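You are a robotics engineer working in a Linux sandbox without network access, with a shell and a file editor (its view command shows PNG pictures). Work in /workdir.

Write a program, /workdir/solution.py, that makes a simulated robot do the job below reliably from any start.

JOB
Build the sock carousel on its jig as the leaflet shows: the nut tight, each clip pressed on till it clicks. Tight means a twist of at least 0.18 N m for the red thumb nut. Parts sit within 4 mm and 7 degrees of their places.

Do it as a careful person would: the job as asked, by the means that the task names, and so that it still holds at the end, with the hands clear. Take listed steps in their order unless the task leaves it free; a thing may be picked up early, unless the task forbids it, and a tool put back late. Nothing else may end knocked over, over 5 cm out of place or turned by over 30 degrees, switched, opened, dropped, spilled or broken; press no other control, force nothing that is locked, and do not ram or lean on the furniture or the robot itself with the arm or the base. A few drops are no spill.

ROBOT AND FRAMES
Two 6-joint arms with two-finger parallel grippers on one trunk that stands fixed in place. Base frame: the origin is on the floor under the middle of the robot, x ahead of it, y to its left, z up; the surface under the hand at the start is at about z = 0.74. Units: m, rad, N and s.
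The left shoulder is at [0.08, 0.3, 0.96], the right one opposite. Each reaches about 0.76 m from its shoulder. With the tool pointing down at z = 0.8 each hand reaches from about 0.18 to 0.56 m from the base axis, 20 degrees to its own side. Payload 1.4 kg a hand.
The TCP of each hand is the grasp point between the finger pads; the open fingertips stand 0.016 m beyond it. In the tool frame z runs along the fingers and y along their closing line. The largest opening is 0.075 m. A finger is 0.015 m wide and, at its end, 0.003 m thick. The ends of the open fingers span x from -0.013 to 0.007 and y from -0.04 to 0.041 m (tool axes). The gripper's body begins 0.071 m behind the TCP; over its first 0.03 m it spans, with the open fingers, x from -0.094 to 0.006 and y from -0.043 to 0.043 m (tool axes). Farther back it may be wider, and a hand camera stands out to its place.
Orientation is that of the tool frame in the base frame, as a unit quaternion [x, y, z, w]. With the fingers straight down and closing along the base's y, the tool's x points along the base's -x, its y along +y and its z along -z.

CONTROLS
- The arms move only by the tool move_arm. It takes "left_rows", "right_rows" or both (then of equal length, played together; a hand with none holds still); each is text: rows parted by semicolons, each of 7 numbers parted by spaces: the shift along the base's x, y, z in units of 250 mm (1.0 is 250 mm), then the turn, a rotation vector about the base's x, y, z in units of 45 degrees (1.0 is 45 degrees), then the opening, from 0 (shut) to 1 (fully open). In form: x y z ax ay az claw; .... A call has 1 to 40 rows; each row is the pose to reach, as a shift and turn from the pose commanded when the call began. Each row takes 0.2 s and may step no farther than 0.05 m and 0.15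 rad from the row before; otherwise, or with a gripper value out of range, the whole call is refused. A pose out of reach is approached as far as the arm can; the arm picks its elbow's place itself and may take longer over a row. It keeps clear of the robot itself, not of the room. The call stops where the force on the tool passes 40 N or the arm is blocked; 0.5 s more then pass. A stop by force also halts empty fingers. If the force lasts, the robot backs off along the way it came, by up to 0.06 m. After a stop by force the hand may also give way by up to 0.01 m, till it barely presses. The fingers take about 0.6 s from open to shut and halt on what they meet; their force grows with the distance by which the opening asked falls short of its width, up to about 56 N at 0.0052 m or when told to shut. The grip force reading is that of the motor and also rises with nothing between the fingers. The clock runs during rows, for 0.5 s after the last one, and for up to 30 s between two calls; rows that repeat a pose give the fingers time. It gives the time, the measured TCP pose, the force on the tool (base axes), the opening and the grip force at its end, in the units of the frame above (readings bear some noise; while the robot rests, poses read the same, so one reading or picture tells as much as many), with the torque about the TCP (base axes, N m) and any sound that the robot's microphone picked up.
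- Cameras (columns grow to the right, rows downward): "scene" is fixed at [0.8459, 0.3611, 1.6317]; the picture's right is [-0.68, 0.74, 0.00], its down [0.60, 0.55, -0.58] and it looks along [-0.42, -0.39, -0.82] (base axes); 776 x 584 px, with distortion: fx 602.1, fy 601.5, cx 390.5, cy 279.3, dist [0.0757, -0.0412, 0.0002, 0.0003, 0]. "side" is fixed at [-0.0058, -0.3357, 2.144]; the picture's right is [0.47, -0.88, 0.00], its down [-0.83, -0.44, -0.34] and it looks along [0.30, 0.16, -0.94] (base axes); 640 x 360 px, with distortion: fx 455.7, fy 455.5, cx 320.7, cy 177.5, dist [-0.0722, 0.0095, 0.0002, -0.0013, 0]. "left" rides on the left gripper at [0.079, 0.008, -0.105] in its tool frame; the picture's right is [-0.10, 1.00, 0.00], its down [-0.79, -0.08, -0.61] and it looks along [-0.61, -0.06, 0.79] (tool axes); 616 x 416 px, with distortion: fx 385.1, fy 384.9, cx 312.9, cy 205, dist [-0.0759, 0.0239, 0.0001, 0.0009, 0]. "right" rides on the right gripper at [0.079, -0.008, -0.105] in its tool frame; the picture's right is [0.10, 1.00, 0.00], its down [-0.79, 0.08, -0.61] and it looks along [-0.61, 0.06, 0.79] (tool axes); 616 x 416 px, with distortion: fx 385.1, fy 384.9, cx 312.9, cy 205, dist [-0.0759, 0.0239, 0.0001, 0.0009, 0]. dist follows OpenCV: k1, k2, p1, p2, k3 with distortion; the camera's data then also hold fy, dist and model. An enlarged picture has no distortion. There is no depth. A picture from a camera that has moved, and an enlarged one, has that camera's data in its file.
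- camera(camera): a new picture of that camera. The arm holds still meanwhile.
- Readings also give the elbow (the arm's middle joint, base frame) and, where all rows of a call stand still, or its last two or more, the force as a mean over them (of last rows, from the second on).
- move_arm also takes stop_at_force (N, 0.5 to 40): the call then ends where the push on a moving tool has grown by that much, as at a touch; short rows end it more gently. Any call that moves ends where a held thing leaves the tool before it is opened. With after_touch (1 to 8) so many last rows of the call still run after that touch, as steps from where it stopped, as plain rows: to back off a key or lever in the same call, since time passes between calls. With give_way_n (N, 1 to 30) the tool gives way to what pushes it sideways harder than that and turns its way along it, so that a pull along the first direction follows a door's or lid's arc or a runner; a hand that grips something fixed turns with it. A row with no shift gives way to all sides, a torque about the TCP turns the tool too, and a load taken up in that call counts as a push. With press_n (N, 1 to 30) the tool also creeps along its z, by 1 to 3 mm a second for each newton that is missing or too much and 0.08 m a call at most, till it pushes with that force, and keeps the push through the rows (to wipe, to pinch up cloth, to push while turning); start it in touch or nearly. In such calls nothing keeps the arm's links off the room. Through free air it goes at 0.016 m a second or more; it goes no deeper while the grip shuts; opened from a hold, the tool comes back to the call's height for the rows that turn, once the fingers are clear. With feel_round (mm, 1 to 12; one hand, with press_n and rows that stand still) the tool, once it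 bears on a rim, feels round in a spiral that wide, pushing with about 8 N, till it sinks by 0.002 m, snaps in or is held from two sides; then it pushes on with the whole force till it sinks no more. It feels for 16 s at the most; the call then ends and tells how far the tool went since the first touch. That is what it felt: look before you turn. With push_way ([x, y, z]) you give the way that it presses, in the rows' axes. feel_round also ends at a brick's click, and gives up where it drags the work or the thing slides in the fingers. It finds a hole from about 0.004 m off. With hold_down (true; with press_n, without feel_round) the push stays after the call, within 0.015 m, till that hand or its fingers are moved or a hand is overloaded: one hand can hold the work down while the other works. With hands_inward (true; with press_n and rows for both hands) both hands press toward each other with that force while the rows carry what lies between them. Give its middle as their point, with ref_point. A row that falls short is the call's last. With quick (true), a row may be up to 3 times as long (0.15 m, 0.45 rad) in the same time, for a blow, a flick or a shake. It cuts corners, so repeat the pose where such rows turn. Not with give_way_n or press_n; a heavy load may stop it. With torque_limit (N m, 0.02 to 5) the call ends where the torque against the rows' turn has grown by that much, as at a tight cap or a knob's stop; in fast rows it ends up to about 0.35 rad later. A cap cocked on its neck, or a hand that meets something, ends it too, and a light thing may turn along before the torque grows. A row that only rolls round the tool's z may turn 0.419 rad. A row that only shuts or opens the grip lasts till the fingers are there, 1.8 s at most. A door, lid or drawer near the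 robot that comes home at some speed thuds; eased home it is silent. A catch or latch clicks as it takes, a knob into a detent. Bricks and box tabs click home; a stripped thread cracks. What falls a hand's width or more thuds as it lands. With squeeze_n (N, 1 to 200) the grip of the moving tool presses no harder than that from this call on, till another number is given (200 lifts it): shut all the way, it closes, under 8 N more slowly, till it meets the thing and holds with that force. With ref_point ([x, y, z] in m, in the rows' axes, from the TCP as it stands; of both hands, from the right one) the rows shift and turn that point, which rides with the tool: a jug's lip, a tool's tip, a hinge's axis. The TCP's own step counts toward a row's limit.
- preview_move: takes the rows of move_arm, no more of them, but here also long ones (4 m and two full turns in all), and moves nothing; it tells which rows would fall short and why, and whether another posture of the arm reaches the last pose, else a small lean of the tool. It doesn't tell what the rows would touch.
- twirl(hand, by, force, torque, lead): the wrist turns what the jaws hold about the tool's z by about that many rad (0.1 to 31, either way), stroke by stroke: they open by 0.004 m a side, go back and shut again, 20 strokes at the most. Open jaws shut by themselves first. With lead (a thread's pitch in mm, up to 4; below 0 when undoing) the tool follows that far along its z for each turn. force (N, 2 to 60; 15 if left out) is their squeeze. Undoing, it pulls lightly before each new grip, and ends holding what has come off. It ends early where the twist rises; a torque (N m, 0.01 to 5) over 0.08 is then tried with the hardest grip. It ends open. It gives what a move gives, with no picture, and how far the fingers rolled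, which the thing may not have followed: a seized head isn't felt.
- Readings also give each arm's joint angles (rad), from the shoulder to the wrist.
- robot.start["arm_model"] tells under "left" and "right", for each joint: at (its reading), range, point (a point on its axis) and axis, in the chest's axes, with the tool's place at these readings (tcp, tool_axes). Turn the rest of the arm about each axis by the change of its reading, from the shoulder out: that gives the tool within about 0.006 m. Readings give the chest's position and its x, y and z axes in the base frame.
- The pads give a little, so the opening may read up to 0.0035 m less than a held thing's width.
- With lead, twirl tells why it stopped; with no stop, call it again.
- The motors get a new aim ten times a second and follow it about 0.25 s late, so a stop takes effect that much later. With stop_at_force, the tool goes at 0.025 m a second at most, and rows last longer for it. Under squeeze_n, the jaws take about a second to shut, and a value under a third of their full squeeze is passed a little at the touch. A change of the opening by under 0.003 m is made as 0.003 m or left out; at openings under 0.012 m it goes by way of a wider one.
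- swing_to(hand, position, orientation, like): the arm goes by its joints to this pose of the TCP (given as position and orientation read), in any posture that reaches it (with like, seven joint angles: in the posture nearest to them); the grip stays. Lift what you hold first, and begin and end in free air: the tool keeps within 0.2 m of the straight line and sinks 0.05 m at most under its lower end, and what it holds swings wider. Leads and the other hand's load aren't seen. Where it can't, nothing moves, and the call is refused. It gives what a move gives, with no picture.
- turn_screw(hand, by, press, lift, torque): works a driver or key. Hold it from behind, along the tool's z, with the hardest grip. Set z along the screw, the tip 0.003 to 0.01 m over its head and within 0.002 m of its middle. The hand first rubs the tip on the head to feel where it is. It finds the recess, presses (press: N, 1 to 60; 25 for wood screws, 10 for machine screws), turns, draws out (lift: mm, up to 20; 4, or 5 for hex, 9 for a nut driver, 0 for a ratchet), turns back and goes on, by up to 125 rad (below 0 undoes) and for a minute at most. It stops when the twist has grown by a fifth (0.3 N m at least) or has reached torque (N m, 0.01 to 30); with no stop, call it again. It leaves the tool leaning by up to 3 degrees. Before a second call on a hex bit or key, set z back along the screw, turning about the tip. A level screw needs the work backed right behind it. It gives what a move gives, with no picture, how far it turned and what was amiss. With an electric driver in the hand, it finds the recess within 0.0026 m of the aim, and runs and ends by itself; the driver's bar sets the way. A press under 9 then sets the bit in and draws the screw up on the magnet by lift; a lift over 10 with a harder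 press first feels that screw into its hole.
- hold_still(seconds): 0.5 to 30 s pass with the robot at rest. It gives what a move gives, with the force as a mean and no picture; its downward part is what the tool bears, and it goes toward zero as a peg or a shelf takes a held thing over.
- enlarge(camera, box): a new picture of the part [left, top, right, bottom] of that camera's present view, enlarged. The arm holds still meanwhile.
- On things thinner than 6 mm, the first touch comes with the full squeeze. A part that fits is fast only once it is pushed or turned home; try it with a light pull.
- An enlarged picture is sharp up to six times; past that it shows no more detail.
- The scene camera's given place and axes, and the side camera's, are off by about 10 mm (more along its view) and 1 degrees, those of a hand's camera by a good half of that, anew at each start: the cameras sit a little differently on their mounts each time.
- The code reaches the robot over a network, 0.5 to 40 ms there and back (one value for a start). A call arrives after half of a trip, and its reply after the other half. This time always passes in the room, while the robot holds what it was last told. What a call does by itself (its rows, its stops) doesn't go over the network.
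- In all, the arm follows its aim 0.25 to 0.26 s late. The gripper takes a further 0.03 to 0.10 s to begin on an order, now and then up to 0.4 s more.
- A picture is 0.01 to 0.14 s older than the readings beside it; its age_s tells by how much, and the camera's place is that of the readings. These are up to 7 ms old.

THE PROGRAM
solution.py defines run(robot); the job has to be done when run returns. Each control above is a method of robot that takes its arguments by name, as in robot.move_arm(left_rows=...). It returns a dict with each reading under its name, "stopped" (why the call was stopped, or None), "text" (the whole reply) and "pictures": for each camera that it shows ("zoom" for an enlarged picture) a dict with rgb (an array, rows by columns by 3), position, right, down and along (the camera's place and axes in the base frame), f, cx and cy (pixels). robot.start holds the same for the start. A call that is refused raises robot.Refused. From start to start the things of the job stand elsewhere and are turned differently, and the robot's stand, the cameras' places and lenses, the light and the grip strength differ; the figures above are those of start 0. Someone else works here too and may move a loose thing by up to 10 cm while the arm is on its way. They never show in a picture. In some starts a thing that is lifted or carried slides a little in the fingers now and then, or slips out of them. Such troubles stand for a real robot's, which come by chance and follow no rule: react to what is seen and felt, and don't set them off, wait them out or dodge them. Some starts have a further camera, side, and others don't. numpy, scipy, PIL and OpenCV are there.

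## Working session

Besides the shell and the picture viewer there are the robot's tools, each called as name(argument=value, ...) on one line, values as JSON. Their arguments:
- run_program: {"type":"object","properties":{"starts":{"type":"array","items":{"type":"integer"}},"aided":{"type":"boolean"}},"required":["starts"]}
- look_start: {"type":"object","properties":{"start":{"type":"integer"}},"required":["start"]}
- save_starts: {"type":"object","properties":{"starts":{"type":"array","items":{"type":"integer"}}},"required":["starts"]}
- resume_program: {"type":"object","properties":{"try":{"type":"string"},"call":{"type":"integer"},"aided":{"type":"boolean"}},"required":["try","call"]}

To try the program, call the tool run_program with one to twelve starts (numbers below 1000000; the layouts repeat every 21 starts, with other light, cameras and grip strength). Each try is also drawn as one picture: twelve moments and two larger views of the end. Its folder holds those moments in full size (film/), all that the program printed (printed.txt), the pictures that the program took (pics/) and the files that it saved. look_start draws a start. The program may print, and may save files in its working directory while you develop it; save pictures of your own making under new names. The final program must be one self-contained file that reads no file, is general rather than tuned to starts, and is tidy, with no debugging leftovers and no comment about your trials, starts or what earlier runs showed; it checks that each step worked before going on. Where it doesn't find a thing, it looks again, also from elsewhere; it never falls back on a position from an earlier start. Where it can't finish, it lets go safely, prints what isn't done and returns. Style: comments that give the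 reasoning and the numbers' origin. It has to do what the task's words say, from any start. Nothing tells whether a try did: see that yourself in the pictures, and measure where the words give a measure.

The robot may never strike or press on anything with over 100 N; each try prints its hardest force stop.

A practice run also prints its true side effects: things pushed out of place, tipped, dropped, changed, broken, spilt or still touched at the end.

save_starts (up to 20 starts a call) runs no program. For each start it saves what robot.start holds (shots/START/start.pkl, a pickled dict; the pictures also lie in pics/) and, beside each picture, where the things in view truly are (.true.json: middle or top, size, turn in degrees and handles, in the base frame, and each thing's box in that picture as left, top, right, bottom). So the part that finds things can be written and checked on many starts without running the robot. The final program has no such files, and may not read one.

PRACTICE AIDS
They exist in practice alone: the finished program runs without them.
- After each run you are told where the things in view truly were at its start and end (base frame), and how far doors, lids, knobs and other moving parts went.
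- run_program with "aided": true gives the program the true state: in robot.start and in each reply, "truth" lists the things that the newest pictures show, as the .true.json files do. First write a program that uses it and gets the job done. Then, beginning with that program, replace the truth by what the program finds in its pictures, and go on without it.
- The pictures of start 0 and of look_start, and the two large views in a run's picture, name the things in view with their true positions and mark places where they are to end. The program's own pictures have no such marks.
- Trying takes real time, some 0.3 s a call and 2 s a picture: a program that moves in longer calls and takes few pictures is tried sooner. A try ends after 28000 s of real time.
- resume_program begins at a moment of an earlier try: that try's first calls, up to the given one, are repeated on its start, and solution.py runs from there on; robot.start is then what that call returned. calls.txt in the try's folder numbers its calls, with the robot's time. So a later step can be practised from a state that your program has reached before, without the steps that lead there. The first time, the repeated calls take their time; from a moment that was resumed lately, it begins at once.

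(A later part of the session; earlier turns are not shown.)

```bash
cd /workdir && cat src/85_handle.py
```

```text
# ---------------------------------------------------------------- taking and putting

def lift(height):
    return np.r_[0, 0, height, 0, 0, 0]


class Handler(Planner):

    def go(self, hand, tool, margin=12 * MM):
        q = self.calibration.joints(hand.name, tool)
        if np.isnan(q).any():
            raise Trouble("a pose is out of reach")
        self.travel(hand, q, margin)

    def pin_down(self, hand, part):
        """Finds a part's place exactly, and which way round it lies, in an enlarged picture.
        Tells whether it is there."""
        kind = part.kind
        view = hand.zoom(apply(part.place, kind.shape.corners), 10 * MM)
        turns = [np.eye(4)]
        if kind is ARM:
            turns.append(turn(Z, np.pi))
        if kind in CLIPS:
            turns.append(turn(Z, np.pi / 2))
            if not kind.stands(part.place):
                turns += [turn(X if abs(part.place[2, 0]) > 0.7 else Y, np.pi) @ t for t in turns]
        fits = []
        for t in turns:
            guess = part.place @ pose(kind.middle) @ t @ pose(-kind.middle)
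            if kind in CLIPS and not kind.stands(guess) and not self.uneven(part.middle):
                rest = min(kind.rests, key=lambda rest: norm(np.abs(rest[2, :2]) - np.abs(guess[2, :2])))
                guess = on_table(*part.middle[:2], heading(guess[:3, 2])) @ rest
            fits.append(self.fit_part(view, kind, guess, self.resting_spread(kind, guess, 2), view.reaches(part.middle, (2, 1.5, 1, 0.7)), [part], True))
        part.place, score = max(fits, key=lambda fit: fit[1])
        shown, colour = self.colour_share(view, kind, part.place)
        self.trace("pin", view, [(kind.shape, part.place)], np.round([f[1] for f in fits], 2), shown, float(colour))
        return score > 0.3 or kind is not DISC and score > 0.12 and colour > 0.6

    def inspect(self, view, part):
        """Looks for a part in a hand's newest picture. Tells whether it is there; if not, it is struck off."""
        self.observe(view)
        if part in self.parts and self.pin_down(self.hands[view.camera], part):
            part.sharp = np.inf
        elif part in self.parts:
            self.parts.remove(part)
        return part in self.parts

    def visit(self, part):
        """Finds a part anew, from the best place to see it."""
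        view, part.sharp = self.close_up(apply(part.place, part.kind.body)), 0.0
        return self.inspect(view, part)

    def take(self, plan):
        """Looks at the part from close by, and takes it as planned. Tells whether it lay as
        expected; if not, the list of parts has been brought up to date."""
        hand, part, grasp = plan.hand, plan.part, plan.grasp
        self.last_seen = part.middle
        hover = backed(plan.place @ grasp.before, HOVER)
        # Where the rim or the shelf will hide the part from the taking hand, it is looked at beforehand.
        ahead = self.outlook(hand, self.calibration.joints(hand.name, hover), plan.opening)
        hidden = self.in_sight(ahead, apply(part.place, part.kind.body)).mean() < (0.25 if part.kind is ARM else 0.45)
        if hidden and not self.visit(part):
            return False
        hand.opening = plan.opening
        self.go(hand, hover)
        if not hidden and not self.inspect(hand.look(), part):
            return False
        # The planned grasp serves as well on a part that is turned about its own axis of symmetry.
        turns = np.arange(0, 360, 3 if part.kind.round else 180 if part.kind in CLIPS else 360) * DEG
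        part.place = min((part.place @ turn(Z, a) for a in turns), key=lambda place: norm(gap(plan.place, place)[3:]))
        tool = part.place @ grasp.before
        change, solids = gap(plan.place @ grasp.before, tool), self.obstacles([part])
        floor = apply(part.place, part.kind.shape.corners)[:, 2].min()
        tool[2, 3] += max(floor + 1.5 * MM - lowest_tip(tool, plan.opening), 0)
        if (norm(change[:3]) > 15 * MM or norm(change[3:]) > 10 * DEG
                or self.room_for(hand, [backed(tool, d * HOVER) for d in (0, 0.3)], with_margin(hand.balls()), solids[1:]) < -1 * MM):
            return False
        hand.settle(backed(tool, 14 * MM), 3 * MM, tries=1)
        miss = hand.settle(tool, 1.5 * MM, 8 * MM, tries=2)
        if abs(grasp.tilt) > 10 * DEG:
            # The upper finger gets past the part only if the lower one stays on the floor as it closes.
            hand.slide(lift(-(plan.opening - grasp.width) / 2 * abs(tool[2, 1]) - 2.5 * MM))
        hand.open(0)
        self.trace("take", None, miss / MM, hand.width, hand.reply[hand.name + "_gripper_force"], hand.force)
        if not max(grasp.width - 5 * MM, 1 * MM) < hand.width < grasp.span + 2.5 * MM:
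            hand.open(plan.opening)
            hand.slide(hand.step_to(backed(tool, HOVER)))
            part.sharp = 0.0
            raise Trouble("the fingers didn't close on the " + part.kind.name)
        # The closing fingers square the part between them; only its place along them is open.
        off = inv(hand.tool) @ part.place @ grasp.before
        hand.held, hand.grip = part, shift(x=off[0, 3], z=off[2, 3]) @ turn(Y, rotvec(off)[1]) @ inv(grasp.tool)
        hand.slide(np.r_[plan.out, 0, 0, 0], 0.015)
        return True

    def fit_held(self, hand, view):
        """Finds how the part sits in the fingers: it may have slid along them or turned between them."""
        kind, own = hand.held.kind, inv(self.calibration.mount(hand.name))
        schedule = view.reaches(apply(hand.tool, PAD), (2, 1, 0.7))
        blockers = [(hand_shape(view.opening), own, 0.8 * MM)]
        across = unit(np.cross(Y, apply(hand.grip, kind.middle) - inv(own)[:3, 3]))
        slides = np.array([np.r_[across * d, Y * a] for d in np.arange(-10, 10.1, 0.5) * MM for a in np.array([-3, 0, 3]) * DEG])
        ray = unit(apply(own @ hand.grip, kind.middle))

        def moved(grip, x):
            return pose(PAD) @ twist(x[:6]) @ pose(-PAD) @ grip

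        def fit(grip):
            # Bevels make a part look some hundredths smaller or larger. A seventh unknown, along
            # the line of sight, takes that up, so that it isn't taken for a slide.
            x, _, (score,) = fit_edges([(view, kind.shape, lambda x: pose(ray * x[6]) @ own @ moved(grip, x), blockers)],
                                       [1.5 * MM, 0.7 * MM, 1.5 * MM, 1.5 * DEG, 3 * DEG, 1.5 * DEG, 4 * MM], schedule, 4.0)
            grip = moved(grip, x)
            return score + (kind is ARM) * self.evidence(view, kind, view.pose @ own @ grip), grip

        score, grip = fit(hand.grip)
        first = score
        for angle in (0, 9, -9, 18, -18, 27, -27):
            if angle and score > 0.5:
                break
            turned = moved(hand.grip, np.r_[0, 0, 0, Y * angle * DEG])
            other = fit(moved(turned, search_edges(view, kind.shape, lambda x: own @ moved(turned, x), blockers, slides, MM)[0]))
            if other[0] > score + 0.06:
                score, grip = other
        self.trace("held", view, [(kind.shape, view.pose @ own @ grip)], round(first, 2), round(score, 2), gap(hand.grip, grip) / ([MM] * 3 + [DEG] * 3), round(hand.width / MM, 1))
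        hand.grip = grip

    def local_error(self, view, point, landmarks):
        """The shift, across the line of sight to a point, by which the fixed things round it appear
        off their known places from this posture, and the covariance of that shift."""
        eye, across = inv(view.pose), aimed(point - view.pose[:3, 3], X + Y + Z)[:, :2]
        blockers = [self.blockers(view, [p for p in self.parts if p.place is place]) for _, place in landmarks]

        def targets(start):
            return [(view, shape, lambda x, place=place: eye @ pose(across @ (start + x)) @ place, blocked)
                    for (shape, place), blocked in zip(landmarks, blockers)]

        steps = np.arange(-4, 4.1, 0.5) * MM
        counts = np.array([len(Edges(view, shape, place(np.zeros(2)), blocked)) for _, shape, place, blocked in targets(0)])
        start, _ = search_edges(*targets(0)[int(np.argmax(counts > 0.3 * counts.max()))], grid_of(steps, steps), 0.5 * MM)
        x, covariance, scores = fit_edges(targets(start), [1.5 * MM] * 2, [max(r, 4) for r in view.reaches(point, (1.5, 1.2))], 4.0)
        seen = counts @ scores > 0.18 * counts.sum()
        self.trace("target", view, [(shape, pose(across @ (start + x)) @ place) for shape, place in landmarks], round(counts @ scores / max(counts.sum(), 1), 2), counts.sum(), across @ (start + x) / MM, np.sqrt(np.linalg.eigvalsh(covariance)) / MM)
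        if not seen:
            return np.zeros(3), across @ across.T * (1.5 * MM) ** 2
        return across @ (start + x), across @ covariance @ across.T

    def aim(self, plan, entry, landmarks, height):
        """Brings the held part's hole to a height over its pin, whose top is entry above the part's
        goal. Returns the goal as seen from there, and the covariance of what the picture leaves open."""
        hand = plan.hand
        hand.settle(shift(z=entry + height + 9 * MM) @ plan.goal @ inv(hand.grip), 3 * MM, 0.01, 1)
        hand.slide(hand.step_to(shift(z=entry + height) @ plan.goal @ inv(hand.grip)), 5 * MM)
        top = plan.goal[:3, 3] + entry * Z
        view = hand.zoom(np.array([top, apply(hand.tool, PAD)]), 25 * MM)
        self.fit_held(hand, view)
        error, covariance = self.local_error(view, top, landmarks)
        ray = unit(top - view.pose[:3, 3])
        return pose(error) @ plan.goal, covariance + (0.7 * MM) ** 2 * np.eye(3) + (2 * MM) ** 2 * np.outer(ray, ray)

    def tap_on(self, hand, goal, doubt, entry, travel, first=None, count=12):
        """Taps the part on the pin till it sinks. Each move ends about 1 mm off at random, and a part
        that is pressed on the pin's top sticks there; so it is lifted between taps, and each tap
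        goes where the hole is likeliest after the misses so far. travel is how far it sinks freely;
        first, if given, is a spot beside the hole at which to feel for the pin's height."""
        spots = grid_of(*[np.arange(-5, 5.1, 0.25) * MM] * 2)
        top, enough = shift(z=entry) @ goal, travel - min(4.5 * MM, 0.45 * travel)
        here, idle = gap(top, hand.tool @ hand.grip), hand.force[2]
        # bound is where the command so far would bring the part in free air.
        bound, upright, depth, levels, misses = here[:3].copy(), -here[3:], 5.5 * MM, [], []
        for _ in range(count):
            # The height at which it touches settles what the picture left open along its line of sight.
            gain = doubt[:2, 2] / (doubt[2, 2] + (0.6 * MM) ** 2) * bool(levels)
            level = np.percentile(levels, 75) if levels else 0.0
            off = spots - gain * level
            far = np.einsum("ij,jk,ik->i", off, np.linalg.inv(doubt[:2, :2] - np.outer(gain, doubt[:2, 2])), off)
            belief = (1 + far / 4) ** -3
            for miss in misses:
                belief *= 1 - 0.8 * np.exp(-((spots - miss) ** 2).sum(axis=1) / (2 * (0.6 * MM) ** 2))
            feeling = first is not None and not levels
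            spot = first if feeling else spots[cv2.GaussianBlur(belief.reshape(41, 41), (0, 0), 3).argmax()]
            over = np.r_[np.r_[spot, level + 5 * MM] - bound, upright]
            step = over + lift(-5 * MM - depth)
            hand.play([over * [0, 0, 1, 0, 0, 0] if levels else over / 2, over, step, step])
            bound, upright = bound + step[:3], 0 * upright
            landed, push = gap(top, hand.tool @ hand.grip), hand.force[2] - idle
            self.trace("tap", None, spot / MM, landed[:2] / MM, landed[2] / MM, push)
            height = landed[2]
            if height < level - 0.8 * MM and not feeling or push < 1.5:
                # Follow it down for as long as it goes.
                while height > level - travel + 1.5 * MM:
                    more = np.clip((height - level + travel) / 2 + 2 * MM, 4 * MM, 6 * MM)
                    hand.slide(lift(-more), rest=1)
                    bound[2] -= more
                    before, height = height, gap(top, hand.tool @ hand.grip)[2]
                    self.trace("more", None, gap(top, hand.tool @ hand.grip)[:2] / MM, height / MM, hand.force[2] - idle)
                    if before - height < 0.4 * more:
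                        break
                if height < level - enough and not feeling:
                    return height - bound[2]
            levels.append(height)
            misses.append(landed[:2])
            bound[:2] += 0.4 * (landed[:2] - bound[:2])
            # The arm gives about 1 mm for each newton, and a tap is to push with about 4 N.
            depth = np.clip(depth + 0.3 * (4 - push) * MM, 4 * MM, 8 * MM)
        hand.slide(lift(max(levels) + 15 * MM - bound[2]))
        return None

    def seat(self, plan, entry, travel, landmarks, height=7 * MM, feel=0.0):
        """Puts the held part's hole over its pin. Returns how far the command then lies below the hand."""
        hand = plan.hand
        self.go(hand, shift(z=entry + height + 9 * MM) @ plan.goal @ inv(hand.grip))
        for attempt in range(3):
            goal, doubt = self.aim(plan, entry, landmarks, height + 4 * MM * attempt)
            if angle_between((hand.tool @ hand.grip)[:3, 2], Z) > 5 * DEG:
                continue
            lag = self.tap_on(hand, goal, doubt, entry, travel, (rot(Z * 2.1 * attempt) @ X * feel)[:2] if feel else None)
            if lag is not None:
                return lag
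        raise Trouble("the " + plan.part.kind.name + " doesn't go on")

    def set_down(self, plan):
        """Puts the held part down on a level top, with a light touch."""
        hand = plan.hand
        for _ in range(2):
            self.go(hand, shift(z=20 * MM) @ plan.goal @ inv(hand.grip))
            self.fit_held(hand, hand.zoom(apply(hand.tool @ hand.grip, plan.part.kind.shape.corners), 8 * MM))
            if norm(gap(plan.goal, hand.tool @ hand.grip)[3:]) < 6 * DEG:
                break
        hand.settle(shift(z=5 * MM) @ plan.goal @ inv(hand.grip), 2 * MM, 0.01, 2)
        bound = height = gap(plan.goal, hand.tool @ hand.grip)[2]
        # It touches where the hand stays behind its command.
        while height - bound < 2.5 * MM and bound > -12 * MM:
            more = max(bound, 0) + 3.5 * MM
            hand.slide(lift(-more), 4 * MM, rest=1)
            bound, height = bound - more, gap(plan.goal, hand.tool @ hand.grip)[2]
        self.trace("set", None, gap(plan.goal, hand.tool @ hand.grip) / ([MM] * 3 + [DEG] * 3), bound / MM, hand.force)
        self.let_go(plan, height - bound)

    def let_go(self, plan, lag):
        """Opens the fingers and draws back. lag is how far the command lies below the hand."""
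        hand, part = plan.hand, plan.part
        if lag > 4 * MM:
            hand.slide(lift(lag - 3 * MM), 0.015)
        part.place, part.sharp, hand.held = plan.goal, np.inf, None
        self.last_laid, self.last_seen = part, part.middle
        hand.open(plan.release)
        hand.slide(hand.step_to(backed(hand.tool, HOVER)), 0.015)

    def lay_aside(self, hand):
        """Puts the held part down wherever the present grip allows."""
        part, solids = hand.held, self.obstacles()
        grasp = SimpleNamespace(kind=part.kind, tool=inv(hand.grip), lean=0.0)
        stops = np.vstack([self.table_stops(part, rest) for rest in part.kind.rests]
                          + ([self.rim_stops(part), self.table_stops(part, np.eye(4))] if part.kind in CLIPS else []))
        costs = self.put_effort(hand, stops, [grasp])[:, 0]
        for k in np.argsort(costs)[:np.isfinite(costs).sum()][:200]:
            tool = stops[k] @ grasp.tool
            release, _ = self.opening_for(hand, tool, hand.width, solids)
            if release and self.room_for(hand, [tool, shift(z=20 * MM) @ tool], with_margin(hand_balls(hand.name, hand.width)), solids) > 0:
                return self.set_down(SimpleNamespace(hand=hand, part=part, goal=stops[k], release=release))
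        raise Trouble("there is no place for the " + part.kind.name)
```

```bash
cd /workdir && cat src/90_build.py
```

```text
# ---------------------------------------------------------------- building the carousel

def cheapest(plans, good=1.0):
    """The first of the plans that is good enough, or else the cheapest; None if there is none."""
    best = None
    for plan in filter(None, plans):
        best = plan if best is None or plan.cost < best.cost else best
        if best.cost < good:
            break
    return best


class Builder(Handler):

    def vacant(self, kind, places):
        return [place for place in places if all(norm(part.place[:3, 3] - place[:3, 3]) > 8 * MM for part in self.fitted(kind))]

    def landmarks(self):
        return [(HUB, self.jig), (RIM, self.jig)] + [(part.kind.shape, part.place) for part in self.parts if part.fitted]

    def plan_aside(self, part, goals):
        """A plan to lay a part on the open table, from where it can be taken to one of the goals."""
        return cheapest((self.plan_via(part, self.table_stops(part), goals, rough) for rough in (False, True)), 2.0)

    def plan_for(self, part, goals):
        return self.plan(part, part.place, goals) or self.plan_aside(part, goals)

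    def make_room(self, kind):
        """A plan to move a loose neighbour away from a part that can't be got at."""
        pairs = [(min(solid.distance(other.middle) for solid in part.solids()), other)
                 for part in self.loose(kind) for other in self.parts if other is not part and not other.fitted]
        near = [other for distance, other in sorted(pairs, key=lambda pair: pair[0]) if distance < 50 * MM]
        return cheapest((self.plan_aside(other, self.table_stops(other)[::5]) for other in near), np.inf)

    def fetch(self, kind, choose):
        """Takes a part in hand by the plan that choose() makes, laying it down on the way where
        the plan says so. Returns the plan that ends at its goal."""
        for _ in range(8):
            self.find(kind)
            plan = choose() or self.make_room(kind)
            if plan is None:
                # What is known of them may be wrong.
                for part in self.loose(kind):
                    if part in self.parts:
                        self.visit(part)
                raise Trouble(f"no {kind.name} can be reached")
            self.trace("plan", None, plan.part.kind.name, plan.final, plan.cost, plan.hand.name, np.array([plan.grasp.lean, plan.grasp.swivel, plan.grasp.tilt]) / DEG, plan.grasp.tool[:3, 3] / MM, plan.opening, plan.part.middle / MM, plan.goal[:3, 3] / MM)
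            if self.take(plan):
                if plan.final:
                    return plan
                self.set_down(plan)
        raise Trouble(f"a {kind.name} couldn't be fetched")

    def finish(self, plan, lag):
        self.let_go(plan, lag)
        plan.part.fitted = True

    def look_down(self, points):
        """A picture from above that shows the points on the jig, with its place made good on the rim."""
        view = self.close_up(points, apply(self.jig, np.vstack([circle(r, 15, n=10) for r in (60, 130)])))
        view.pose = pose(-self.local_error(view, self.jig[:3, 3], [(RIM, self.jig)])[0]) @ view.pose
        return view

    def views_of(self, parts):
        """Each of the fitted parts with a picture that shows it; one picture may serve for several."""
        view = None
        for part in parts:
            points = apply(part.place, part.kind.shape.corners)
            if view is None or not self.in_sight(view, points).all():
                view = self.look_down(points)
            yield part, view

    # ------------------------------------------------------------ the arms and the disc

    def slots(self):
        return [self.jig @ turn(Z, k * SLOT_TURN) @ shift(PIN_RADIUS * MM) for k in range(5)]

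    def choose_arm(self):
        """The wrist can't turn every arm to every slot, so all are matched before one is taken."""
        slots = self.vacant(ARM, self.slots())
        plans = [[self.plan(arm, arm.place, [slot]) for slot in slots] for arm in self.loose(ARM)]
        costs = np.array([[plan.cost if plan else 9.0 for plan in row] for row in plans])
        # One that has come to lie on the jig is in the way of the rest.
        costs -= 10 * np.array([[self.on_jig(arm.middle)] for arm in self.loose(ARM)])
        i, j = min(zip(*linear_sum_assignment(costs)), key=lambda pair: costs[pair])
        return plans[i][j] or cheapest((self.plan_for(arm, slots) for arm in self.loose(ARM)), np.inf)

    def check_arms(self, arms):
        """Measures where arms sit. One that isn't on its pin, in its slot, counts as loose again."""
        for arm, view in self.views_of(arms):
            slot = min(self.slots(), key=lambda slot: norm(slot[:3, 3] - arm.place[:3, 3]))
            place, score = self.fit_part(view, ARM, slot, [3 * MM, 3 * MM, 0.1 * MM, 0.05 * DEG, 0.05 * DEG, 4 * DEG],
                                         view.reaches(arm.middle, (2.5, 2, 1.5)), [arm], True)
            off, (_, colour) = gap(slot, place), self.colour_share(view, ARM, place)
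            self.trace("arm", view, [(ARM.shape, place)], score, float(colour), untwist(inv(slot) @ place)[[0, 1, 5]] / [MM, MM, DEG])
            # The hub has about 2 mm of play in the jig, and the hole 0.7 mm on its pin.
            if norm(off[:3]) < 4.5 * MM and abs(off[5]) < 6 * DEG and colour > 0.5:
                arm.place = place
            elif not self.fitted(DISC):
                arm.place, arm.fitted, arm.sharp = place, False, 0.0
                self.observe(view)

    def fit_arm(self):
        plan = self.fetch(ARM, self.choose_arm)
        self.finish(plan, self.seat(plan, PIN_TOP * MM, PIN_TOP * MM, self.landmarks()))
        self.check_arms(self.fitted(ARM) if len(self.fitted(ARM)) == ARM.count else [plan.part])
        if not plan.part.fitted:
            raise Trouble("an arm doesn't sit right")

    def on_stud(self, height):
        return [self.jig @ turn(Z, a * DEG) @ shift(z=height * MM) for a in range(0, 360, 15)]

    def fit_disc(self):
        plan = self.fetch(DISC, lambda: self.plan_for(self.loose(DISC)[0], self.on_stud(HEAD_TOP)))
        entry = (STUD_TOP - HEAD_TOP) * MM
        self.finish(plan, self.seat(plan, entry, entry, self.landmarks()))

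    # ------------------------------------------------------------ the nut

    def roll_range(self, hand, nut, grasp):
        """How far the wrist can turn the nut from a pose, clockwise and back, with room to spare."""
        ends = []
        for way in (-1, 1):
            angles = way * np.arange(0, 240, 4) * DEG
            free = self.effort(hand, np.array([nut @ turn(Z, a) @ grasp for a in angles])) < 1.6
            ends.append(angles[max(np.argmin(np.r_[free, False]) - 1, 0)])
        return ends

    def roll(self, hand, nut, grasp, start, end, sink=0.0, **options):
        """Turns the hand about the nut's axis between two angles, going down by sink."""
        shares = np.linspace(0, 1, int(abs(end - start) / 0.13) + 2)
        return hand.trace_path([nut @ shift(z=-s * sink) @ turn(Z, start + s * (end - start)) @ grasp for s in shares], **options)

    def start_nut(self, plan, stroke):
        """Sets the nut on the stud and gives it a first stroke. Its thread catches at the first
        touch, after which a pull would lift the hub; so a picture tells whether it is on.
        Returns its pose at the stroke's beginning."""
        hand, disc = plan.hand, [(DISC.shape, part.place) for part in self.fitted(DISC)]
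        for _ in range(4):
            self.go(hand, shift(z=16 * MM) @ plan.goal @ inv(hand.grip))
            goal, _ = self.aim(plan, 0.0, disc, 7 * MM)
            if angle_between(hand.grip[:3, 2], -Z) > 7 * DEG:
                raise Trouble("the nut sits askew in the fingers")
            hand.settle(shift(z=7 * MM) @ goal @ inv(hand.grip), 0.8 * MM, 0.01, 3)
            hand.slide(lift(-14 * MM), 5 * MM, rest=1)
            goal[2, 3] = (hand.tool @ hand.grip)[2, 3]
            self.roll(hand, goal, inv(hand.grip), 0, -stroke, 1 * MM, torque_limit=0.2)
            view = hand.zoom(np.array([goal[:3, 3], apply(hand.tool, PAD)]), 25 * MM)
            self.fit_held(hand, view)
            # Its mouth is now about 1.5 mm under the stud's top, which settles the depth in the picture.
            stud = plan.goal[:3, 3] + self.local_error(view, plan.goal[:3, 3], disc)[0] - 1.5 * MM * Z
            mouth = view.on_level(view.project((hand.tool @ hand.grip)[:3, 3]), stud[2])
            self.trace("start", None, (mouth - stud) / MM, gap(plan.goal, goal)[:3] / MM, gap(goal, hand.tool @ hand.grip) / ([MM] * 3 + [DEG] * 3), hand.force)
            if norm(mouth - stud) < 2.5 * MM and not hand.reply["stopped"]:
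                return goal
            hand.slide(lift(20 * MM), 5 * MM)
        raise Trouble("the nut doesn't go on")

    def tighten(self, hand, nut, grasp, stroke):
        """Turns the nut down, stroke by stroke. Tells whether it is tight.

        The thread takes about six and a half turns, over 7 mm. The torque reading holds the
        wrist's friction, which the free strokes show; beyond that the nut gets 0.27 N m, half
        as much again as is asked."""
        turned, angle, idle = stroke, -stroke, [hand.torque[2]]
        while turned < 10 * 2 * np.pi:
            here = shift(z=-7 * MM * min(turned / (13 * np.pi), 1)) @ nut
            hand.open(42 * MM)
            self.roll(hand, here, grasp, angle, 0)
            hand.settle(here @ grasp, 1 * MM, 0.01, 2)
            hand.open(0)
            if not 22 * MM < hand.width < 30 * MM:
                return False
            # The hand bears down a little, so as not to lift the hub.
            stopped = self.roll(hand, here, grasp, 0, -stroke, 2.5 * MM, torque_limit=0.2)["stopped"]
            angle = gap(here @ turn(Z, -stroke / 2) @ grasp, hand.tool)[5] - stroke / 2
            self.trace("stroke", None, round(turned / 2 / np.pi, 1), round(angle / DEG), gap(here @ turn(Z, angle) @ grasp, hand.tool) / ([MM] * 3 + [DEG] * 3), hand.force, hand.torque * 100, round(hand.width / MM, 1))
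            idle += [] if stopped else [hand.torque[2]]
            firm = 0
            while stopped and angle > -stroke and hand.width > 22 * MM:
                # The twist grows by about 0.03 N m with each of these steps.
                hand.slide(np.r_[0, 0, -0.2 * MM, 0, 0, -3.5 * DEG], rest=2)
                angle -= 3.5 * DEG
                firm += hand.torque[2] - np.median(idle) > 0.27
                self.trace("twist", None, round(angle / DEG), hand.torque * 100, round(hand.width / MM, 1), hand.heard)
                if firm == 2:
                    return True
            turned -= angle
        return False

    def fit_nut(self):
        plan = self.fetch(NUT, lambda: self.plan_for(self.loose(NUT)[0], self.on_stud(STUD_TOP)))
        # The strokes hold the nut in the middle of the pads, and begin at one end of the wrist's range.
        hand, grasp = plan.hand, plan.grasp.tool @ shift(x=2.5 * MM)
        end, start = self.roll_range(hand, plan.goal, grasp)
        plan.goal, stroke = plan.goal @ turn(Z, start), min(start - end, 200 * DEG)
        nut = self.start_nut(plan, stroke)
        hand.held, plan.part.place = None, plan.goal
        tight = self.tighten(hand, nut, grasp, stroke)
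        plan.goal = shift(z=(HEAD_TOP + 12 - STUD_TOP) * MM) @ plan.goal
        self.finish(plan, 0.0)
        if not tight:
            self.parts.remove(plan.part)
            raise Trouble("the nut doesn't take hold")
        self.check_arms(self.fitted(ARM))

    # ------------------------------------------------------------ the clips

    def pegs(self, kind):
        """The places of the clips of one kind, on the arms as these sit."""
        along = INNER_PEG if kind is YELLOW else OUTER_PEG
        return [arm.place @ shift(along * MM, 0, ARM_TOP * MM) for arm in self.fitted(ARM)]

    def plan_clip(self, clip, goals):
        """A lying clip is first stood up on the jig's rim, so that it can be pressed on from above.
        One that lies too awkwardly for that is first moved on the table."""
        if clip.kind.stands(clip.place):
            return self.plan(clip, clip.place, goals) or self.plan_via(clip, self.rim_stops(clip), goals)
        plan = self.plan_via(clip, self.rim_stops(clip), goals)
        return plan if plan and plan.cost < 2 else cheapest([plan, self.plan_aside(clip, self.rim_stops(clip))], 0)

    def choose_clip(self, kind):
        """Clips near the jig go first, since each one that is fitted leaves less room there."""
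        goals = [peg @ turn(Z, a) for peg in self.vacant(kind, self.pegs(kind)) for a in (0, np.pi)]
        clips = sorted(self.loose(kind), key=lambda clip: (not kind.stands(clip.place), clip is not self.last_laid, norm(clip.middle - self.jig[:3, 3])))
        return cheapest((self.plan_clip(clip, goals) for clip in clips), 4.0)

    def press(self, hand):
        """Pushes the held clip down till it clicks. Returns how far the command has gone down, or
        None if there was no click. The clip would slide in the fingers from about 30 N on."""
        start, idle, total = hand.tool @ hand.grip, hand.force[2], np.zeros(6)
        while "snap" not in hand.heard and hand.force[2] - idle < 25 and total[2] > -70 * MM:
            # The soft arm leans and drifts under the push; that is made up for step by step.
            step = gap(hand.tool @ hand.grip, start) * [0.6, 0.6, 0, 0.6, 0.6, 0.6] + lift(-6 * MM)
            hand.slide(step, rest=1)
            total += step
            self.trace("push", None, gap(start, hand.tool @ hand.grip) / ([MM] * 3 + [DEG] * 3), hand.force, round(hand.width / MM, 1), hand.heard)
        sunk = gap(start, hand.tool @ hand.grip)[2]
        if total.any():
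            hand.slide(lift(sunk) - total, 0.015)
        return "snap" in hand.heard

    def fit_clip(self, kind):
        plan = self.fetch(kind, lambda: self.choose_clip(kind))
        hand, entry = plan.hand, (PEG_TOP - ARM_TOP) * MM
        hand.heard = ""
        # The peg shows under the socket from 18 mm up. The clip slides on freely by about 6.3 mm.
        lag = self.seat(plan, entry, 6.3 * MM, self.landmarks()[1:], 18 * MM, 0.55 * kind.high[0])
        if not self.press(hand):
            hand.slide(lift(lag + 25 * MM), 0.01)
            raise Trouble(f"a {kind.name} doesn't click")
        self.finish(plan, lag)
        self.trace("after", hand.look(), [(kind.shape, plan.goal)])

    # ------------------------------------------------------------ the whole job

    def recover(self):
        """Empties the hands after a step has gone wrong."""
        for hand in self.hands.values():
            if hand.held is not None and hand.width < 1 * MM:
                self.last_seen = hand.tool[:3, 3]
                self.parts.remove(hand.held)
                hand.held = None
                hand.slide(lift(HOVER))
            if hand.held is not None:
                self.lay_aside(hand)

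    def build(self):
        steps = {ARM: self.fit_arm, DISC: self.fit_disc, NUT: self.fit_nut,
                 YELLOW: lambda: self.fit_clip(YELLOW), BLUE: lambda: self.fit_clip(BLUE)}
        troubles = 0
        while troubles < 8:
            kind = next((kind for kind in KINDS if len(self.fitted(kind)) < kind.count), None)
            if kind is None:
                break
            self.trace("step", None, kind.name)
            try:
                self.recover()
                steps[kind]()
                troubles = 0
            except Trouble as trouble:
                self.trace("TROUBLE", None, str(trouble))
                troubles += 1
        for hand in self.hands.values():
            self.travel(hand, self.PARKED)
```

```bash
cd /workdir && for s in 4 6 13 14 15 18; do echo == $s; grep -E " (plan|noplan|pin|take|laid|TROUBLE|few)" runs/026_start$s/trace.txt | cut -c1-170 | awk '!seen[$0]++' | head -32; done
```

```text
== 4
96 plan blue clip 2.117 left [  6. -30.   8.] 15.1 32.349 [289.6 285.6 747.7] [474.  495.8 748.8]
99 pin [0.6 0.2 0.4 0.2] 1.0 0.999
102 take [-0.8 -0.6 -0.6  2.6  4.7 -2.2] 0.014 55.5 [0.8 0.5 2.3]
112 pin [0.7 0.2 0.4 0.2] 1.0 0.936
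112 laid [ 0.  -0.   0.2  0.4 -0.3  0.6]
112 plan blue clip 0.209 left [-24.   0.  -8.] 15.1 32.353 [545.6  22.7 757.3] [ 312.  -120.   748.8]
115 pin [0.6 0.3 0.3 0.1] 1.0 1.0
115 plan blue clip 0.241 left [-24.   0.   0.] 15.1 31.1 [543.2  21.8 762. ] [352.  120.  748.8]
118 pin [0.5 0.3 0.2 0.2] 1.0 1.0
121 take [-0.7  0.3  0.7  0.3  6.   4.8] 0.014 55.6 [-1.4  0.7 -0.3]
131 pin [0.5 0.3 0.3 0.1] 1.0 1.0
131 laid [-0.3  1.2  1.4 -1.3  0.1 -0.2]
131 plan arm 0.982 left [-6.  0. -8.] 13.8 31.053 [607.4 346.  749.7] [513.2 526.3 740. ]
134 pin [0.6 0.4] 0.35 0.905
138 take [ 0.4  0.6 -0.1  1.3 -3.1  1.6] 0.013 56.0 [-1.  -0.5  0.8]
149 pin [0.9 0.7] 0.483 1.0
149 laid [-1.3  1.   1.1 -0.1 -0.7 -3.6]
== 6
81 plan yellow clip 0.0 right [0. 0. 0.] 11.5 27.5 [ 546.6 -348.   760.2] [320.3 -51.7 747.1]
85 pin [0.6 0.3 0.4 0.3] 1.0 1.0
85 noplan yellow clip [ 545.1 -343.5  762.9]
85 plan yellow clip 0.242 right [  0. -15.   8.] 11.5 33.177 [ 461.6 -242.3  756.4] [279.7 -28.3 747.1]
89 pin [0.7 0.3 0.4 0.2] 1.0 1.0
92 take [-0.1 -0.3 -1.2  2.3 -9.1  3.5] 0.011 54.1 [1.4 1.6 1. ]
103 pin [0.8 0.2 0.4 0.2] 1.0 1.0
103 laid [-1.4 -0.1  2.2 -0.5 -0.5 -0.4]
103 plan blue clip 1.719 right [ -6. -15.  24.] 15.1 35.313 [609.4 -53.7 746.9] [ 326.  -584.2  748.8]
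109 pin [0.8 0.3 0.3 0.1] 1.0 1.0
117 take [ 0.7 -0.8  1.4 -0.1 -1.3 -2.2] 0.014 53.9 [-1.8 -1.3  3.8]
128 pin [0.7 0.2 0.4 0.1] 1.0 1.0
128 laid [-1.6 -4.4  1.3  0.7 -1.5 -0. ]
128 plan blue clip 0.095 right [ 12. -15.   0.] 15.1 35.652 [ 307.3 -103.5  747.5] [ 354.  -184.2  748.8]
132 pin [0.8 0.4 0.4 0.2] 1.0 0.998
135 take [ 0.5  0.3 -1.   1.6  4.  -5.7] 0.014 54.3 [-0.1  0.6  3. ]
146 pin [0.8 0.3 0.4 0.2] 1.0 1.0
146 laid [ 1.7 -0.3  1.2  0.7  0.3 -0.8]
== 13
89 plan blue clip 0.103 right [6. 0. 0.] 15.1 27.1 [ 449.  -304.7  747.3] [ 500.  -172.   748.5]
94 pin [0.6 0.3 0.2 0.2] 1.0 0.898
97 take [-0.5  0.5 -0.3  1.1  1.6  1.3] 0.013 54.9 [-0.3  0.   1.1]
108 pin [0.6 0.2 0.3 0.2] 1.0 0.822
108 laid [ 0.4  2.4  3.9  0.2  0.1 -0.1]
108 plan blue clip 0.355 right [24.  0. -8.] 15.1 32.353 [ 190.5 -240.   747.3] [ 540.  -332.   748.8]
111 pin [0.6 0.2 0.4 0.1] 1.0 0.953
114 take [ 0.5 -0.7 -0.6 -6.3 -1.6 -1.6] 0.014 54.5 [ 0.   0.  -0.6]
125 pin [0.8 0.3 0.6 0.3] 1.0 1.0
125 laid [-0.1  1.2  1.3 -0.2  0.5  0. ]
125 plan yellow clip 0.0 right [0. 0. 0.] 11.5 27.5 [ 405.2 -444.3  763.1] [ 460.  -263.5  747.1]
128 pin [0.8 0.3 0.4 0.3] 1.0 1.0
132 take [ 1.1  0.1  1.7 -3.5 -4.   1.9] 0.011 55.0 [-1.1 -0.7  0.7]
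142 pin [0.7 0.3 0.4 0.2] 0.883 1.0
142 laid [ 2.3 -0.7  1.5  0.7 -0.7 -0.4]
142 plan yellow clip 0.081 right [-24.   0.   0.] 11.5 27.5 [ 500.9 -332.9  752.3] [ 448.3 -580.3  747.1]
146 pin [0.3 0.1 0.1 0. ] 1.0 1.0
146 plan yellow clip 0.351 right [-12. -15.  -8.] 11.5 33.177 [ 501.8 -317.   739.7] [ 540.  -303.5  747.1]
149 pin [0.2 0.2 0.  0.1] 1.0 0.964
149 plan yellow clip 0.998 right [-12.   0.   8.] 11.5 20.753 [ 505.5 -328.8  743.7] [ 236.5 -560.   746.7]
152 pin [0.2 0.4 0.3 0.4] 1.0 1.0
152 plan yellow clip 0.059 right [-24.   0.   0.] 11.5 27.5 [ 499.2 -334.4  753.6] [ 540.  -256.5  747.1]
155 pin [0.3 0.1 0.6 0.3] 1.0 1.0
155 plan blue clip 0.156 right [ 0.  0. -8.] 15.1 32.353 [ 313.6 -330.8  754.6] [ 312.  -280.   748.8]
158 pin [0.6 0.3 0.4 0.1] 1.0 0.999
161 take [ 0.2 -0.4  1.4 -2.  -0.6 -1.8] 0.014 54.9 [-0.6 -0.3  0.3]
172 pin [0.6 0.3 0.3 0.1] 1.0 1.0
172 laid [ 0.9  1.5  0.8 -0.2 -0.1 -1.1]
== 14
76 plan yellow clip 0.0 right [0. 0. 0.] 11.5 27.5 [ 308.6 -278.7  758. ] [ 316.5 -560.   747.1]
80 pin [0.7 0.4 0.4 0.2] 1.0 1.0
83 take [ 0.3 -0.3  0.7  5.5  3.4  2.4] 0.011 59.2 [-0.4 -0.9  1.8]
94 pin [0.7 0.3 0.4 0.1] 1.0 1.0
94 laid [ 0.  -1.7  3.7  1.  -0.3 -0.6]
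94 plan yellow clip 1.683 right [-30.   0.   0.] 47.0 52.0 [ 632.6 -126.   745.8] [ 448.3 -580.3  747.1]
97 pin [0.8 0.3 0.3 0. ] 1.0 0.947
101 take [ 0.2 -0.4  0.5  0.   1.4  1.6] 0.046 58.7 [-1.8  0.1  2.1]
112 pin [0.8 0.3 0.3 0. ] 1.0 0.97
112 laid [ 4.2 -4.1  3.9 -1.1 -0.1  1. ]
112 plan blue clip 0.837 right [-48. -30.  -8.] 15.1 43.349 [662.4 -59.6 747.3] [314.  224.2 748.8]
115 pin [0.6 0.2 0.2 0.1] 1.0 0.804
119 take [-2.3 -0.3  0.5 -1.3  4.3  5. ] 0.014 59.2 [2.8 0.9 0.6]
130 pin [0.5 0.2 0.2 0.1] 1.0 0.746
130 laid [ 1.8  6.8  0.6 -0.5  0.  -0.7]
130 plan arm 0.637 left [-48.  15.   8.] 13.8 35.559 [661.7 314.9 749.8] [340.  346.5 740. ]
134 pin [0.5 0.4] 1.0 1.0
138 take [-1.4  1.1 -0.9  2.4 -1.7 -1. ] 0.013 58.8 [0.  0.4 0.9]
150 pin [0.5 0.2] 1.0 0.999
150 laid [ 0.8 -1.9  1.1 -1.   0.4 -0.1]
150 plan blue clip 0.156 right [ 0.  0. -8.] 15.1 32.353 [ 486.1 -293.5  757.3] [ 406.  -544.2  748.8]
154 pin [0.8 0.2 0.5 0.2] 1.0 1.0
158 take [ 1.  -0.4  0.4  1.2 -2.8 -1.7] 0.014 58.8 [0.8 0.3 1.2]
169 pin [0.8 0.2 0.3 0.1] 1.0 1.0
169 laid [-1.9 -0.7  1.8  1.  -0.8 -0.3]
== 15
73 plan blue clip 1.11 right [-24.  30. -16.] 15.1 44.577 [ 564.  -128.3  748.4] [ 500.  -428.   748.8]
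77 pin [0.7 0.2 0.2 0.2] 0.983 0.911
82 take [-0.2 -0.5  0.6 -0.3 -4.1 -3.2] 0.014 53.7 [-2.  0.  3.]
93 pin [0.6 0.2 0.2 0.1] 1.0 1.0
93 laid [ 2.1 -3.5 -0.3  0.8  0.4  0.3]
93 plan yellow clip 0.637 right [-12.   0.  16.] 11.5 29.981 [561.7 -36.8 746. ] [ 436.5 -480.   747.1]
98 pin [0.7 0.2 0.4 0.2] 1.0 1.0
106 take [-2.3  0.9  0.2  1.8 -2.5  4.7] 0.011 52.9 [0.5 1.3 1. ]
117 pin [0.7 0.3 0.4 0.1] 1.0 1.0
117 laid [ 2.3  1.4  3.   0.5  0.3 -0.5]
117 plan blue clip 1.3 right [-48. -30.  -8.] 15.1 43.349 [651.3  24.7 747.3] [ 275.8 -494.   748.8]
120 pin [0.5 0.2 0.2 0. ] 1.0 0.873
123 take [-0.8  0.6 -0.8  2.2  5.2  1.1] 0.014 52.4 [1.8 0.  2.1]
134 pin [0.6 0.5 0.3 0.2] 1.0 0.716
134 laid [1.5 1.9 3.7 0.1 0.  0.3]
== 18
89 plan blue clip 1.032 right [  6. -15.  16.] 15.1 38.133 [ 448.8 -454.9  749. ] [ 235.8 -574.   748.8]
93 pin [0.6 0.3 0.4 0.2] 1.0 1.0
93 plan blue clip 0.0 right [0. 0. 0.] 15.1 31.1 [ 439.4 -451.8  764.3] [ 540.  -332.   748.8]
96 pin [0.8 0.2 0.4 0.2] 1.0 1.0
100 take [ 0.1 -0.4  0.9  0.9 -1.5  1.4] 0.014 57.1 [-1.5  1.5  1.3]
110 pin [0.7 0.2 0.4 0.2] 1.0 1.0
110 laid [ 0.8  1.3  0.2 -0.3  1.4  0.2]
110 noplan blue clip [ 179.1 -133.9  747.3]
113 pin [0.7 0.3 0.4 0.2] 1.0 1.0
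113 noplan blue clip [ 181.2 -130.2  747.8]
113 plan yellow clip 1.18 right [24.  0.  0.] 11.5 23.5 [ 200.7 -308.3  755.7] [ 276.5 -520.   747.1]
116 pin [0.6 0.3 0.5 0.2] 1.0 0.984
116 plan yellow clip 0.643 right [18.  0.  8.] 11.5 28.753 [ 198.9 -308.6  749.4] [360.3  68.3 747.1]
119 pin [0.6 0.3 0.4 0.2] 1.0 0.959
119 plan yellow clip 0.558 right [18. 15.  8.] 11.5 29.177 [ 198.8 -308.   747.1] [ 288.3 -259.7  747.1]
122 pin [0.5 0.3 0.4 0.1] 1.0 0.967
125 take [ 0.5  1.1 -0.2 -0.7 -0.2 -5.4] 0.011 56.9 [-0.7  1.1 -0.1]
135 pin [0.7 0.3 0.4 0.1] 1.0 1.0
135 laid [ 1.4  2.4  3.4 -0.1 -0.1 -0.8]
135 plan yellow clip 0.781 right [36. 15.  8.] 11.5 33.177 [ 175.3 -393.8  752.9] [ 359.7 -531.7  747.1]
138 pin [0.7 0.3 0.4 0.2] 1.0 1.0
139 plan yellow clip 0.98 right [ 36. -15.  -8.] 11.5 29.177 [ 176.6 -395.2  749.9] [ 239.7 -531.7  747.1]
142 pin [0.7 0.2 0.5 0.2] 1.0 0.998
143 TROUBLE the right arm can't reach a pose
143 plan yellow clip 0.804 right [36.  0. -8.] 11.5 24.753 [ 175.1 -397.4  752.1] [ 239.7 -531.7  747.1]
146 pin [0.6 0.2 0.4 0.2] 1.0 1.0
146 plan yellow clip 1.118 right [ 36. -15.  -8.] 11.5 25.177 [ 175.1 -396.4  748.5] [ 408.3 -540.3  747.1]
149 pin [0.6 0.2 0.5 0.1] 1.0 0.999
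150 TROUBLE the right arm can't reach a pose
150 plan blue clip 0.795 right [0. 0. 0.] 56.0 68.0 [ 232.5 -465.9  746.8] [ 474.  -544.2  748.8]
153 pin [0.7 0.3 0.4 0.1] 1.0 1.0
157 take [-0.2  0.8  0.8 -2.8  1.8  3. ] 0.055 56.6 [ 1.5 -0.8  0.9]
```

```bash
cd /workdir && cat rec.py show.py sim.py; grep -B2 -A2 -i "reach" runs/026_start18/trace.txt | cut -c1-600 | head -20; ls runs/026_start3 runs/026_start18 | head -40
```

```text
# dev only: records calls, lets a state be saved and resumed
import pickle,time,numpy as np,copy,cv2
class Rec:
    def __init__(s,robot,n=0): s.r=robot;s.n=n;s.start=robot.start;s.Refused=robot.Refused;s.t0=time.time();s.f=open('log.pkl','wb');s.note=None;s.time=0
    def __getattr__(s,name):
        if name.startswith('__') or name in('r','n','log'): raise AttributeError(name)
        f=getattr(s.r,name)
        def g(**kw):
            out=f(**kw);s.n+=1;s.time=out.get('time',s.time)
            pickle.dump((s.n,name,kw,{k:v for k,v in out.items() if k!='pictures'}),s.f);s.f.flush()
            if s.note and (out.get('stopped') or out.get('heard')): s.note(s.n,'  !',out.get('stopped'),out.get('heard'))
            return out
        return g
def stream(path):
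    with open(path,'rb') as f:
        while True:
            try: yield pickle.load(f)
            except (EOFError,pickle.UnpicklingError): return
def slim(v):
    v=copy.copy(v);v.tones=None;v.known_slopes={};return v
def save(cell,path):
    r=cell.robot;cell.robot=None
    for h in cell.hands.values(): h.robot=None;h.reply={k:v for k,v in h.reply.items() if k!='pictures'}
    pickle.dump((r.n,cell),open(path,'wb'));cell.robot=r
    for h in cell.hands.values(): h.robot=r
def relink(cell):
    import core
    for p in cell.parts: p.kind=next(k for k in core.KINDS if k.name==p.kind.name)
    return cell
def load(path,robot):
    n,cell=pickle.load(open(path,'rb'));r=Rec(robot,n);cell.robot=r
    for h in cell.hands.values(): h.robot=r;h.note(robot.start)
    return relink(cell)
def state(path): return relink(pickle.load(open(path,'rb'))[1])
# python show.py RUN sel [cols] [width] [raw]; sel: comma list of call numbers, ranges a-b, or tags (tag@a-b)
from dev import *
import sys,rec,glob
def path(run): return glob.glob(f'/workdir/runs/*{run}')[0] if not run.startswith('/') else run
def load(run): return rec.stream(path(run)+'/views.pkl')
def match(s,n,tag):
    if '@' in s: t,r=s.split('@');return t==tag and match(r,n,tag)
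    if not s[0].isdigit(): return s==tag
    a,*b=map(int,s.split('-'));return a<=n<=(b[0] if b else a)
if __name__=='__main__':
    a=sys.argv;ims=[];lab=[]
    for n,tag,v,P,G in load(a[1]):
        if any(match(s,n,tag) for s in a[2].split(',')):
            ims.append(v.rgb if 'raw' in a else draw(v,[(NAMED[k],inv(v.pose)@p) for k,p in P if (inv(v.pose)@p)[2,3]>.02]));lab.append(f'{n} {tag}')
    cols=int(a[3]) if len(a)>3 else 4
    grid(ims[:30],'/workdir/v/a.png',min(cols,len(ims)),int(a[4]) if len(a)>4 else 460,lab)
# offline planning test on true layouts
from dev import *
import rec,sys,time
Cell.trace=lambda *a:None
def scene(s):
    c=rec.relink(pickle.load(open('/workdir/scenes.pkl','rb'))[s]);c.last_laid=None;return c
def desc(p):
    g=p.grasp;r=f"[{g.swivel/DEG:.0f},{g.tilt/DEG:.0f}]" if g.swivel or g.tilt else '[end]' if g.width>.04 else '[peg]' if g.width<.006 else ''
    return f"{p.hand.name[0]}{p.cost:.1f}{r}"+('' if p.final else '>')
def fit_all(c,kind):
    for p in c.loose(kind):
        p.place=c.vacant(ARM,c.slots())[0] if kind is ARM else c.vacant(kind,c.pegs(kind))[0] if kind in CLIPS else c.on_stud(12 if kind is DISC else 24)[0];p.fitted=True
def simulate(c,s):
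    out=[];t0=time.time();bad=0
    for kind in KINDS:
        o=[];n=0
        while c.loose(kind) and n<22:
            n+=1
            plan=(c.choose_arm() if kind is ARM else c.choose_clip(kind) if kind in CLIPS else c.plan_for(c.loose(kind)[0],c.on_stud(HEAD_TOP if kind is DISC else STUD_TOP))) or c.make_room(kind)
            if plan is None: break
            o.append(('' if plan.part.kind is kind else 'N')+desc(plan));plan.part.place=plan.goal;plan.part.fitted=plan.final;c.last_laid=plan.part
            if kind is NUT and plan.final: plan.part.place=shift(z=-.009)@plan.goal
        for p in c.loose(kind): o.append(f"FAIL({p.middle[0]:.3f},{p.middle[1]:.3f},{p.middle[2]:.3f} {heading(p.place[:3,:3]@kind.length)/DEG:.0f})");bad+=1
        fit_all(c,kind);out.append(kind.name[:1]+' '+' '.join(x for x in o if '[' in x or 'N' in x or 'F' in x or float(x[1:4])>1.2)+f' ({n})')
    print(s,f'bad {bad} {time.time()-t0:.0f}s',' | '.join(out),flush=True)
if __name__=='__main__':
    for s in map(int,sys.argv[1:]): simulate(scene(s),s)
141 seen [5, 1, 1, 5, 5]
142 pin [0.7 0.2 0.5 0.2] 1.0 0.998
143 TROUBLE the right arm can't reach a pose
143 plan yellow clip 0.804 right [36.  0. -8.] 11.5 24.753 [ 175.1 -397.4  752.1] [ 239.7 -531.7  747.1]
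145 seen [5, 1, 1, 5, 5]
--
148 seen [5, 1, 1, 5, 5]
149 pin [0.6 0.2 0.5 0.1] 1.0 0.999
150 TROUBLE the right arm can't reach a pose
150 plan blue clip 0.795 right [0. 0. 0.] 56.0 68.0 [ 232.5 -465.9  746.8] [ 474.  -544.2  748.8]
152 seen [5, 1, 1, 5, 5]
runs/026_start18:
calls.txt
end.pkl
film
film.png
log.pkl
pics
printed.txt
solution.py
trace.txt
trouble143.pkl
trouble150.pkl
views.pkl

runs/026_start3:
calls.txt
end.pkl
film
film.png
log.pkl
pics
printed.txt
solution.py
trace.txt
trouble135.pkl
views.pkl
```

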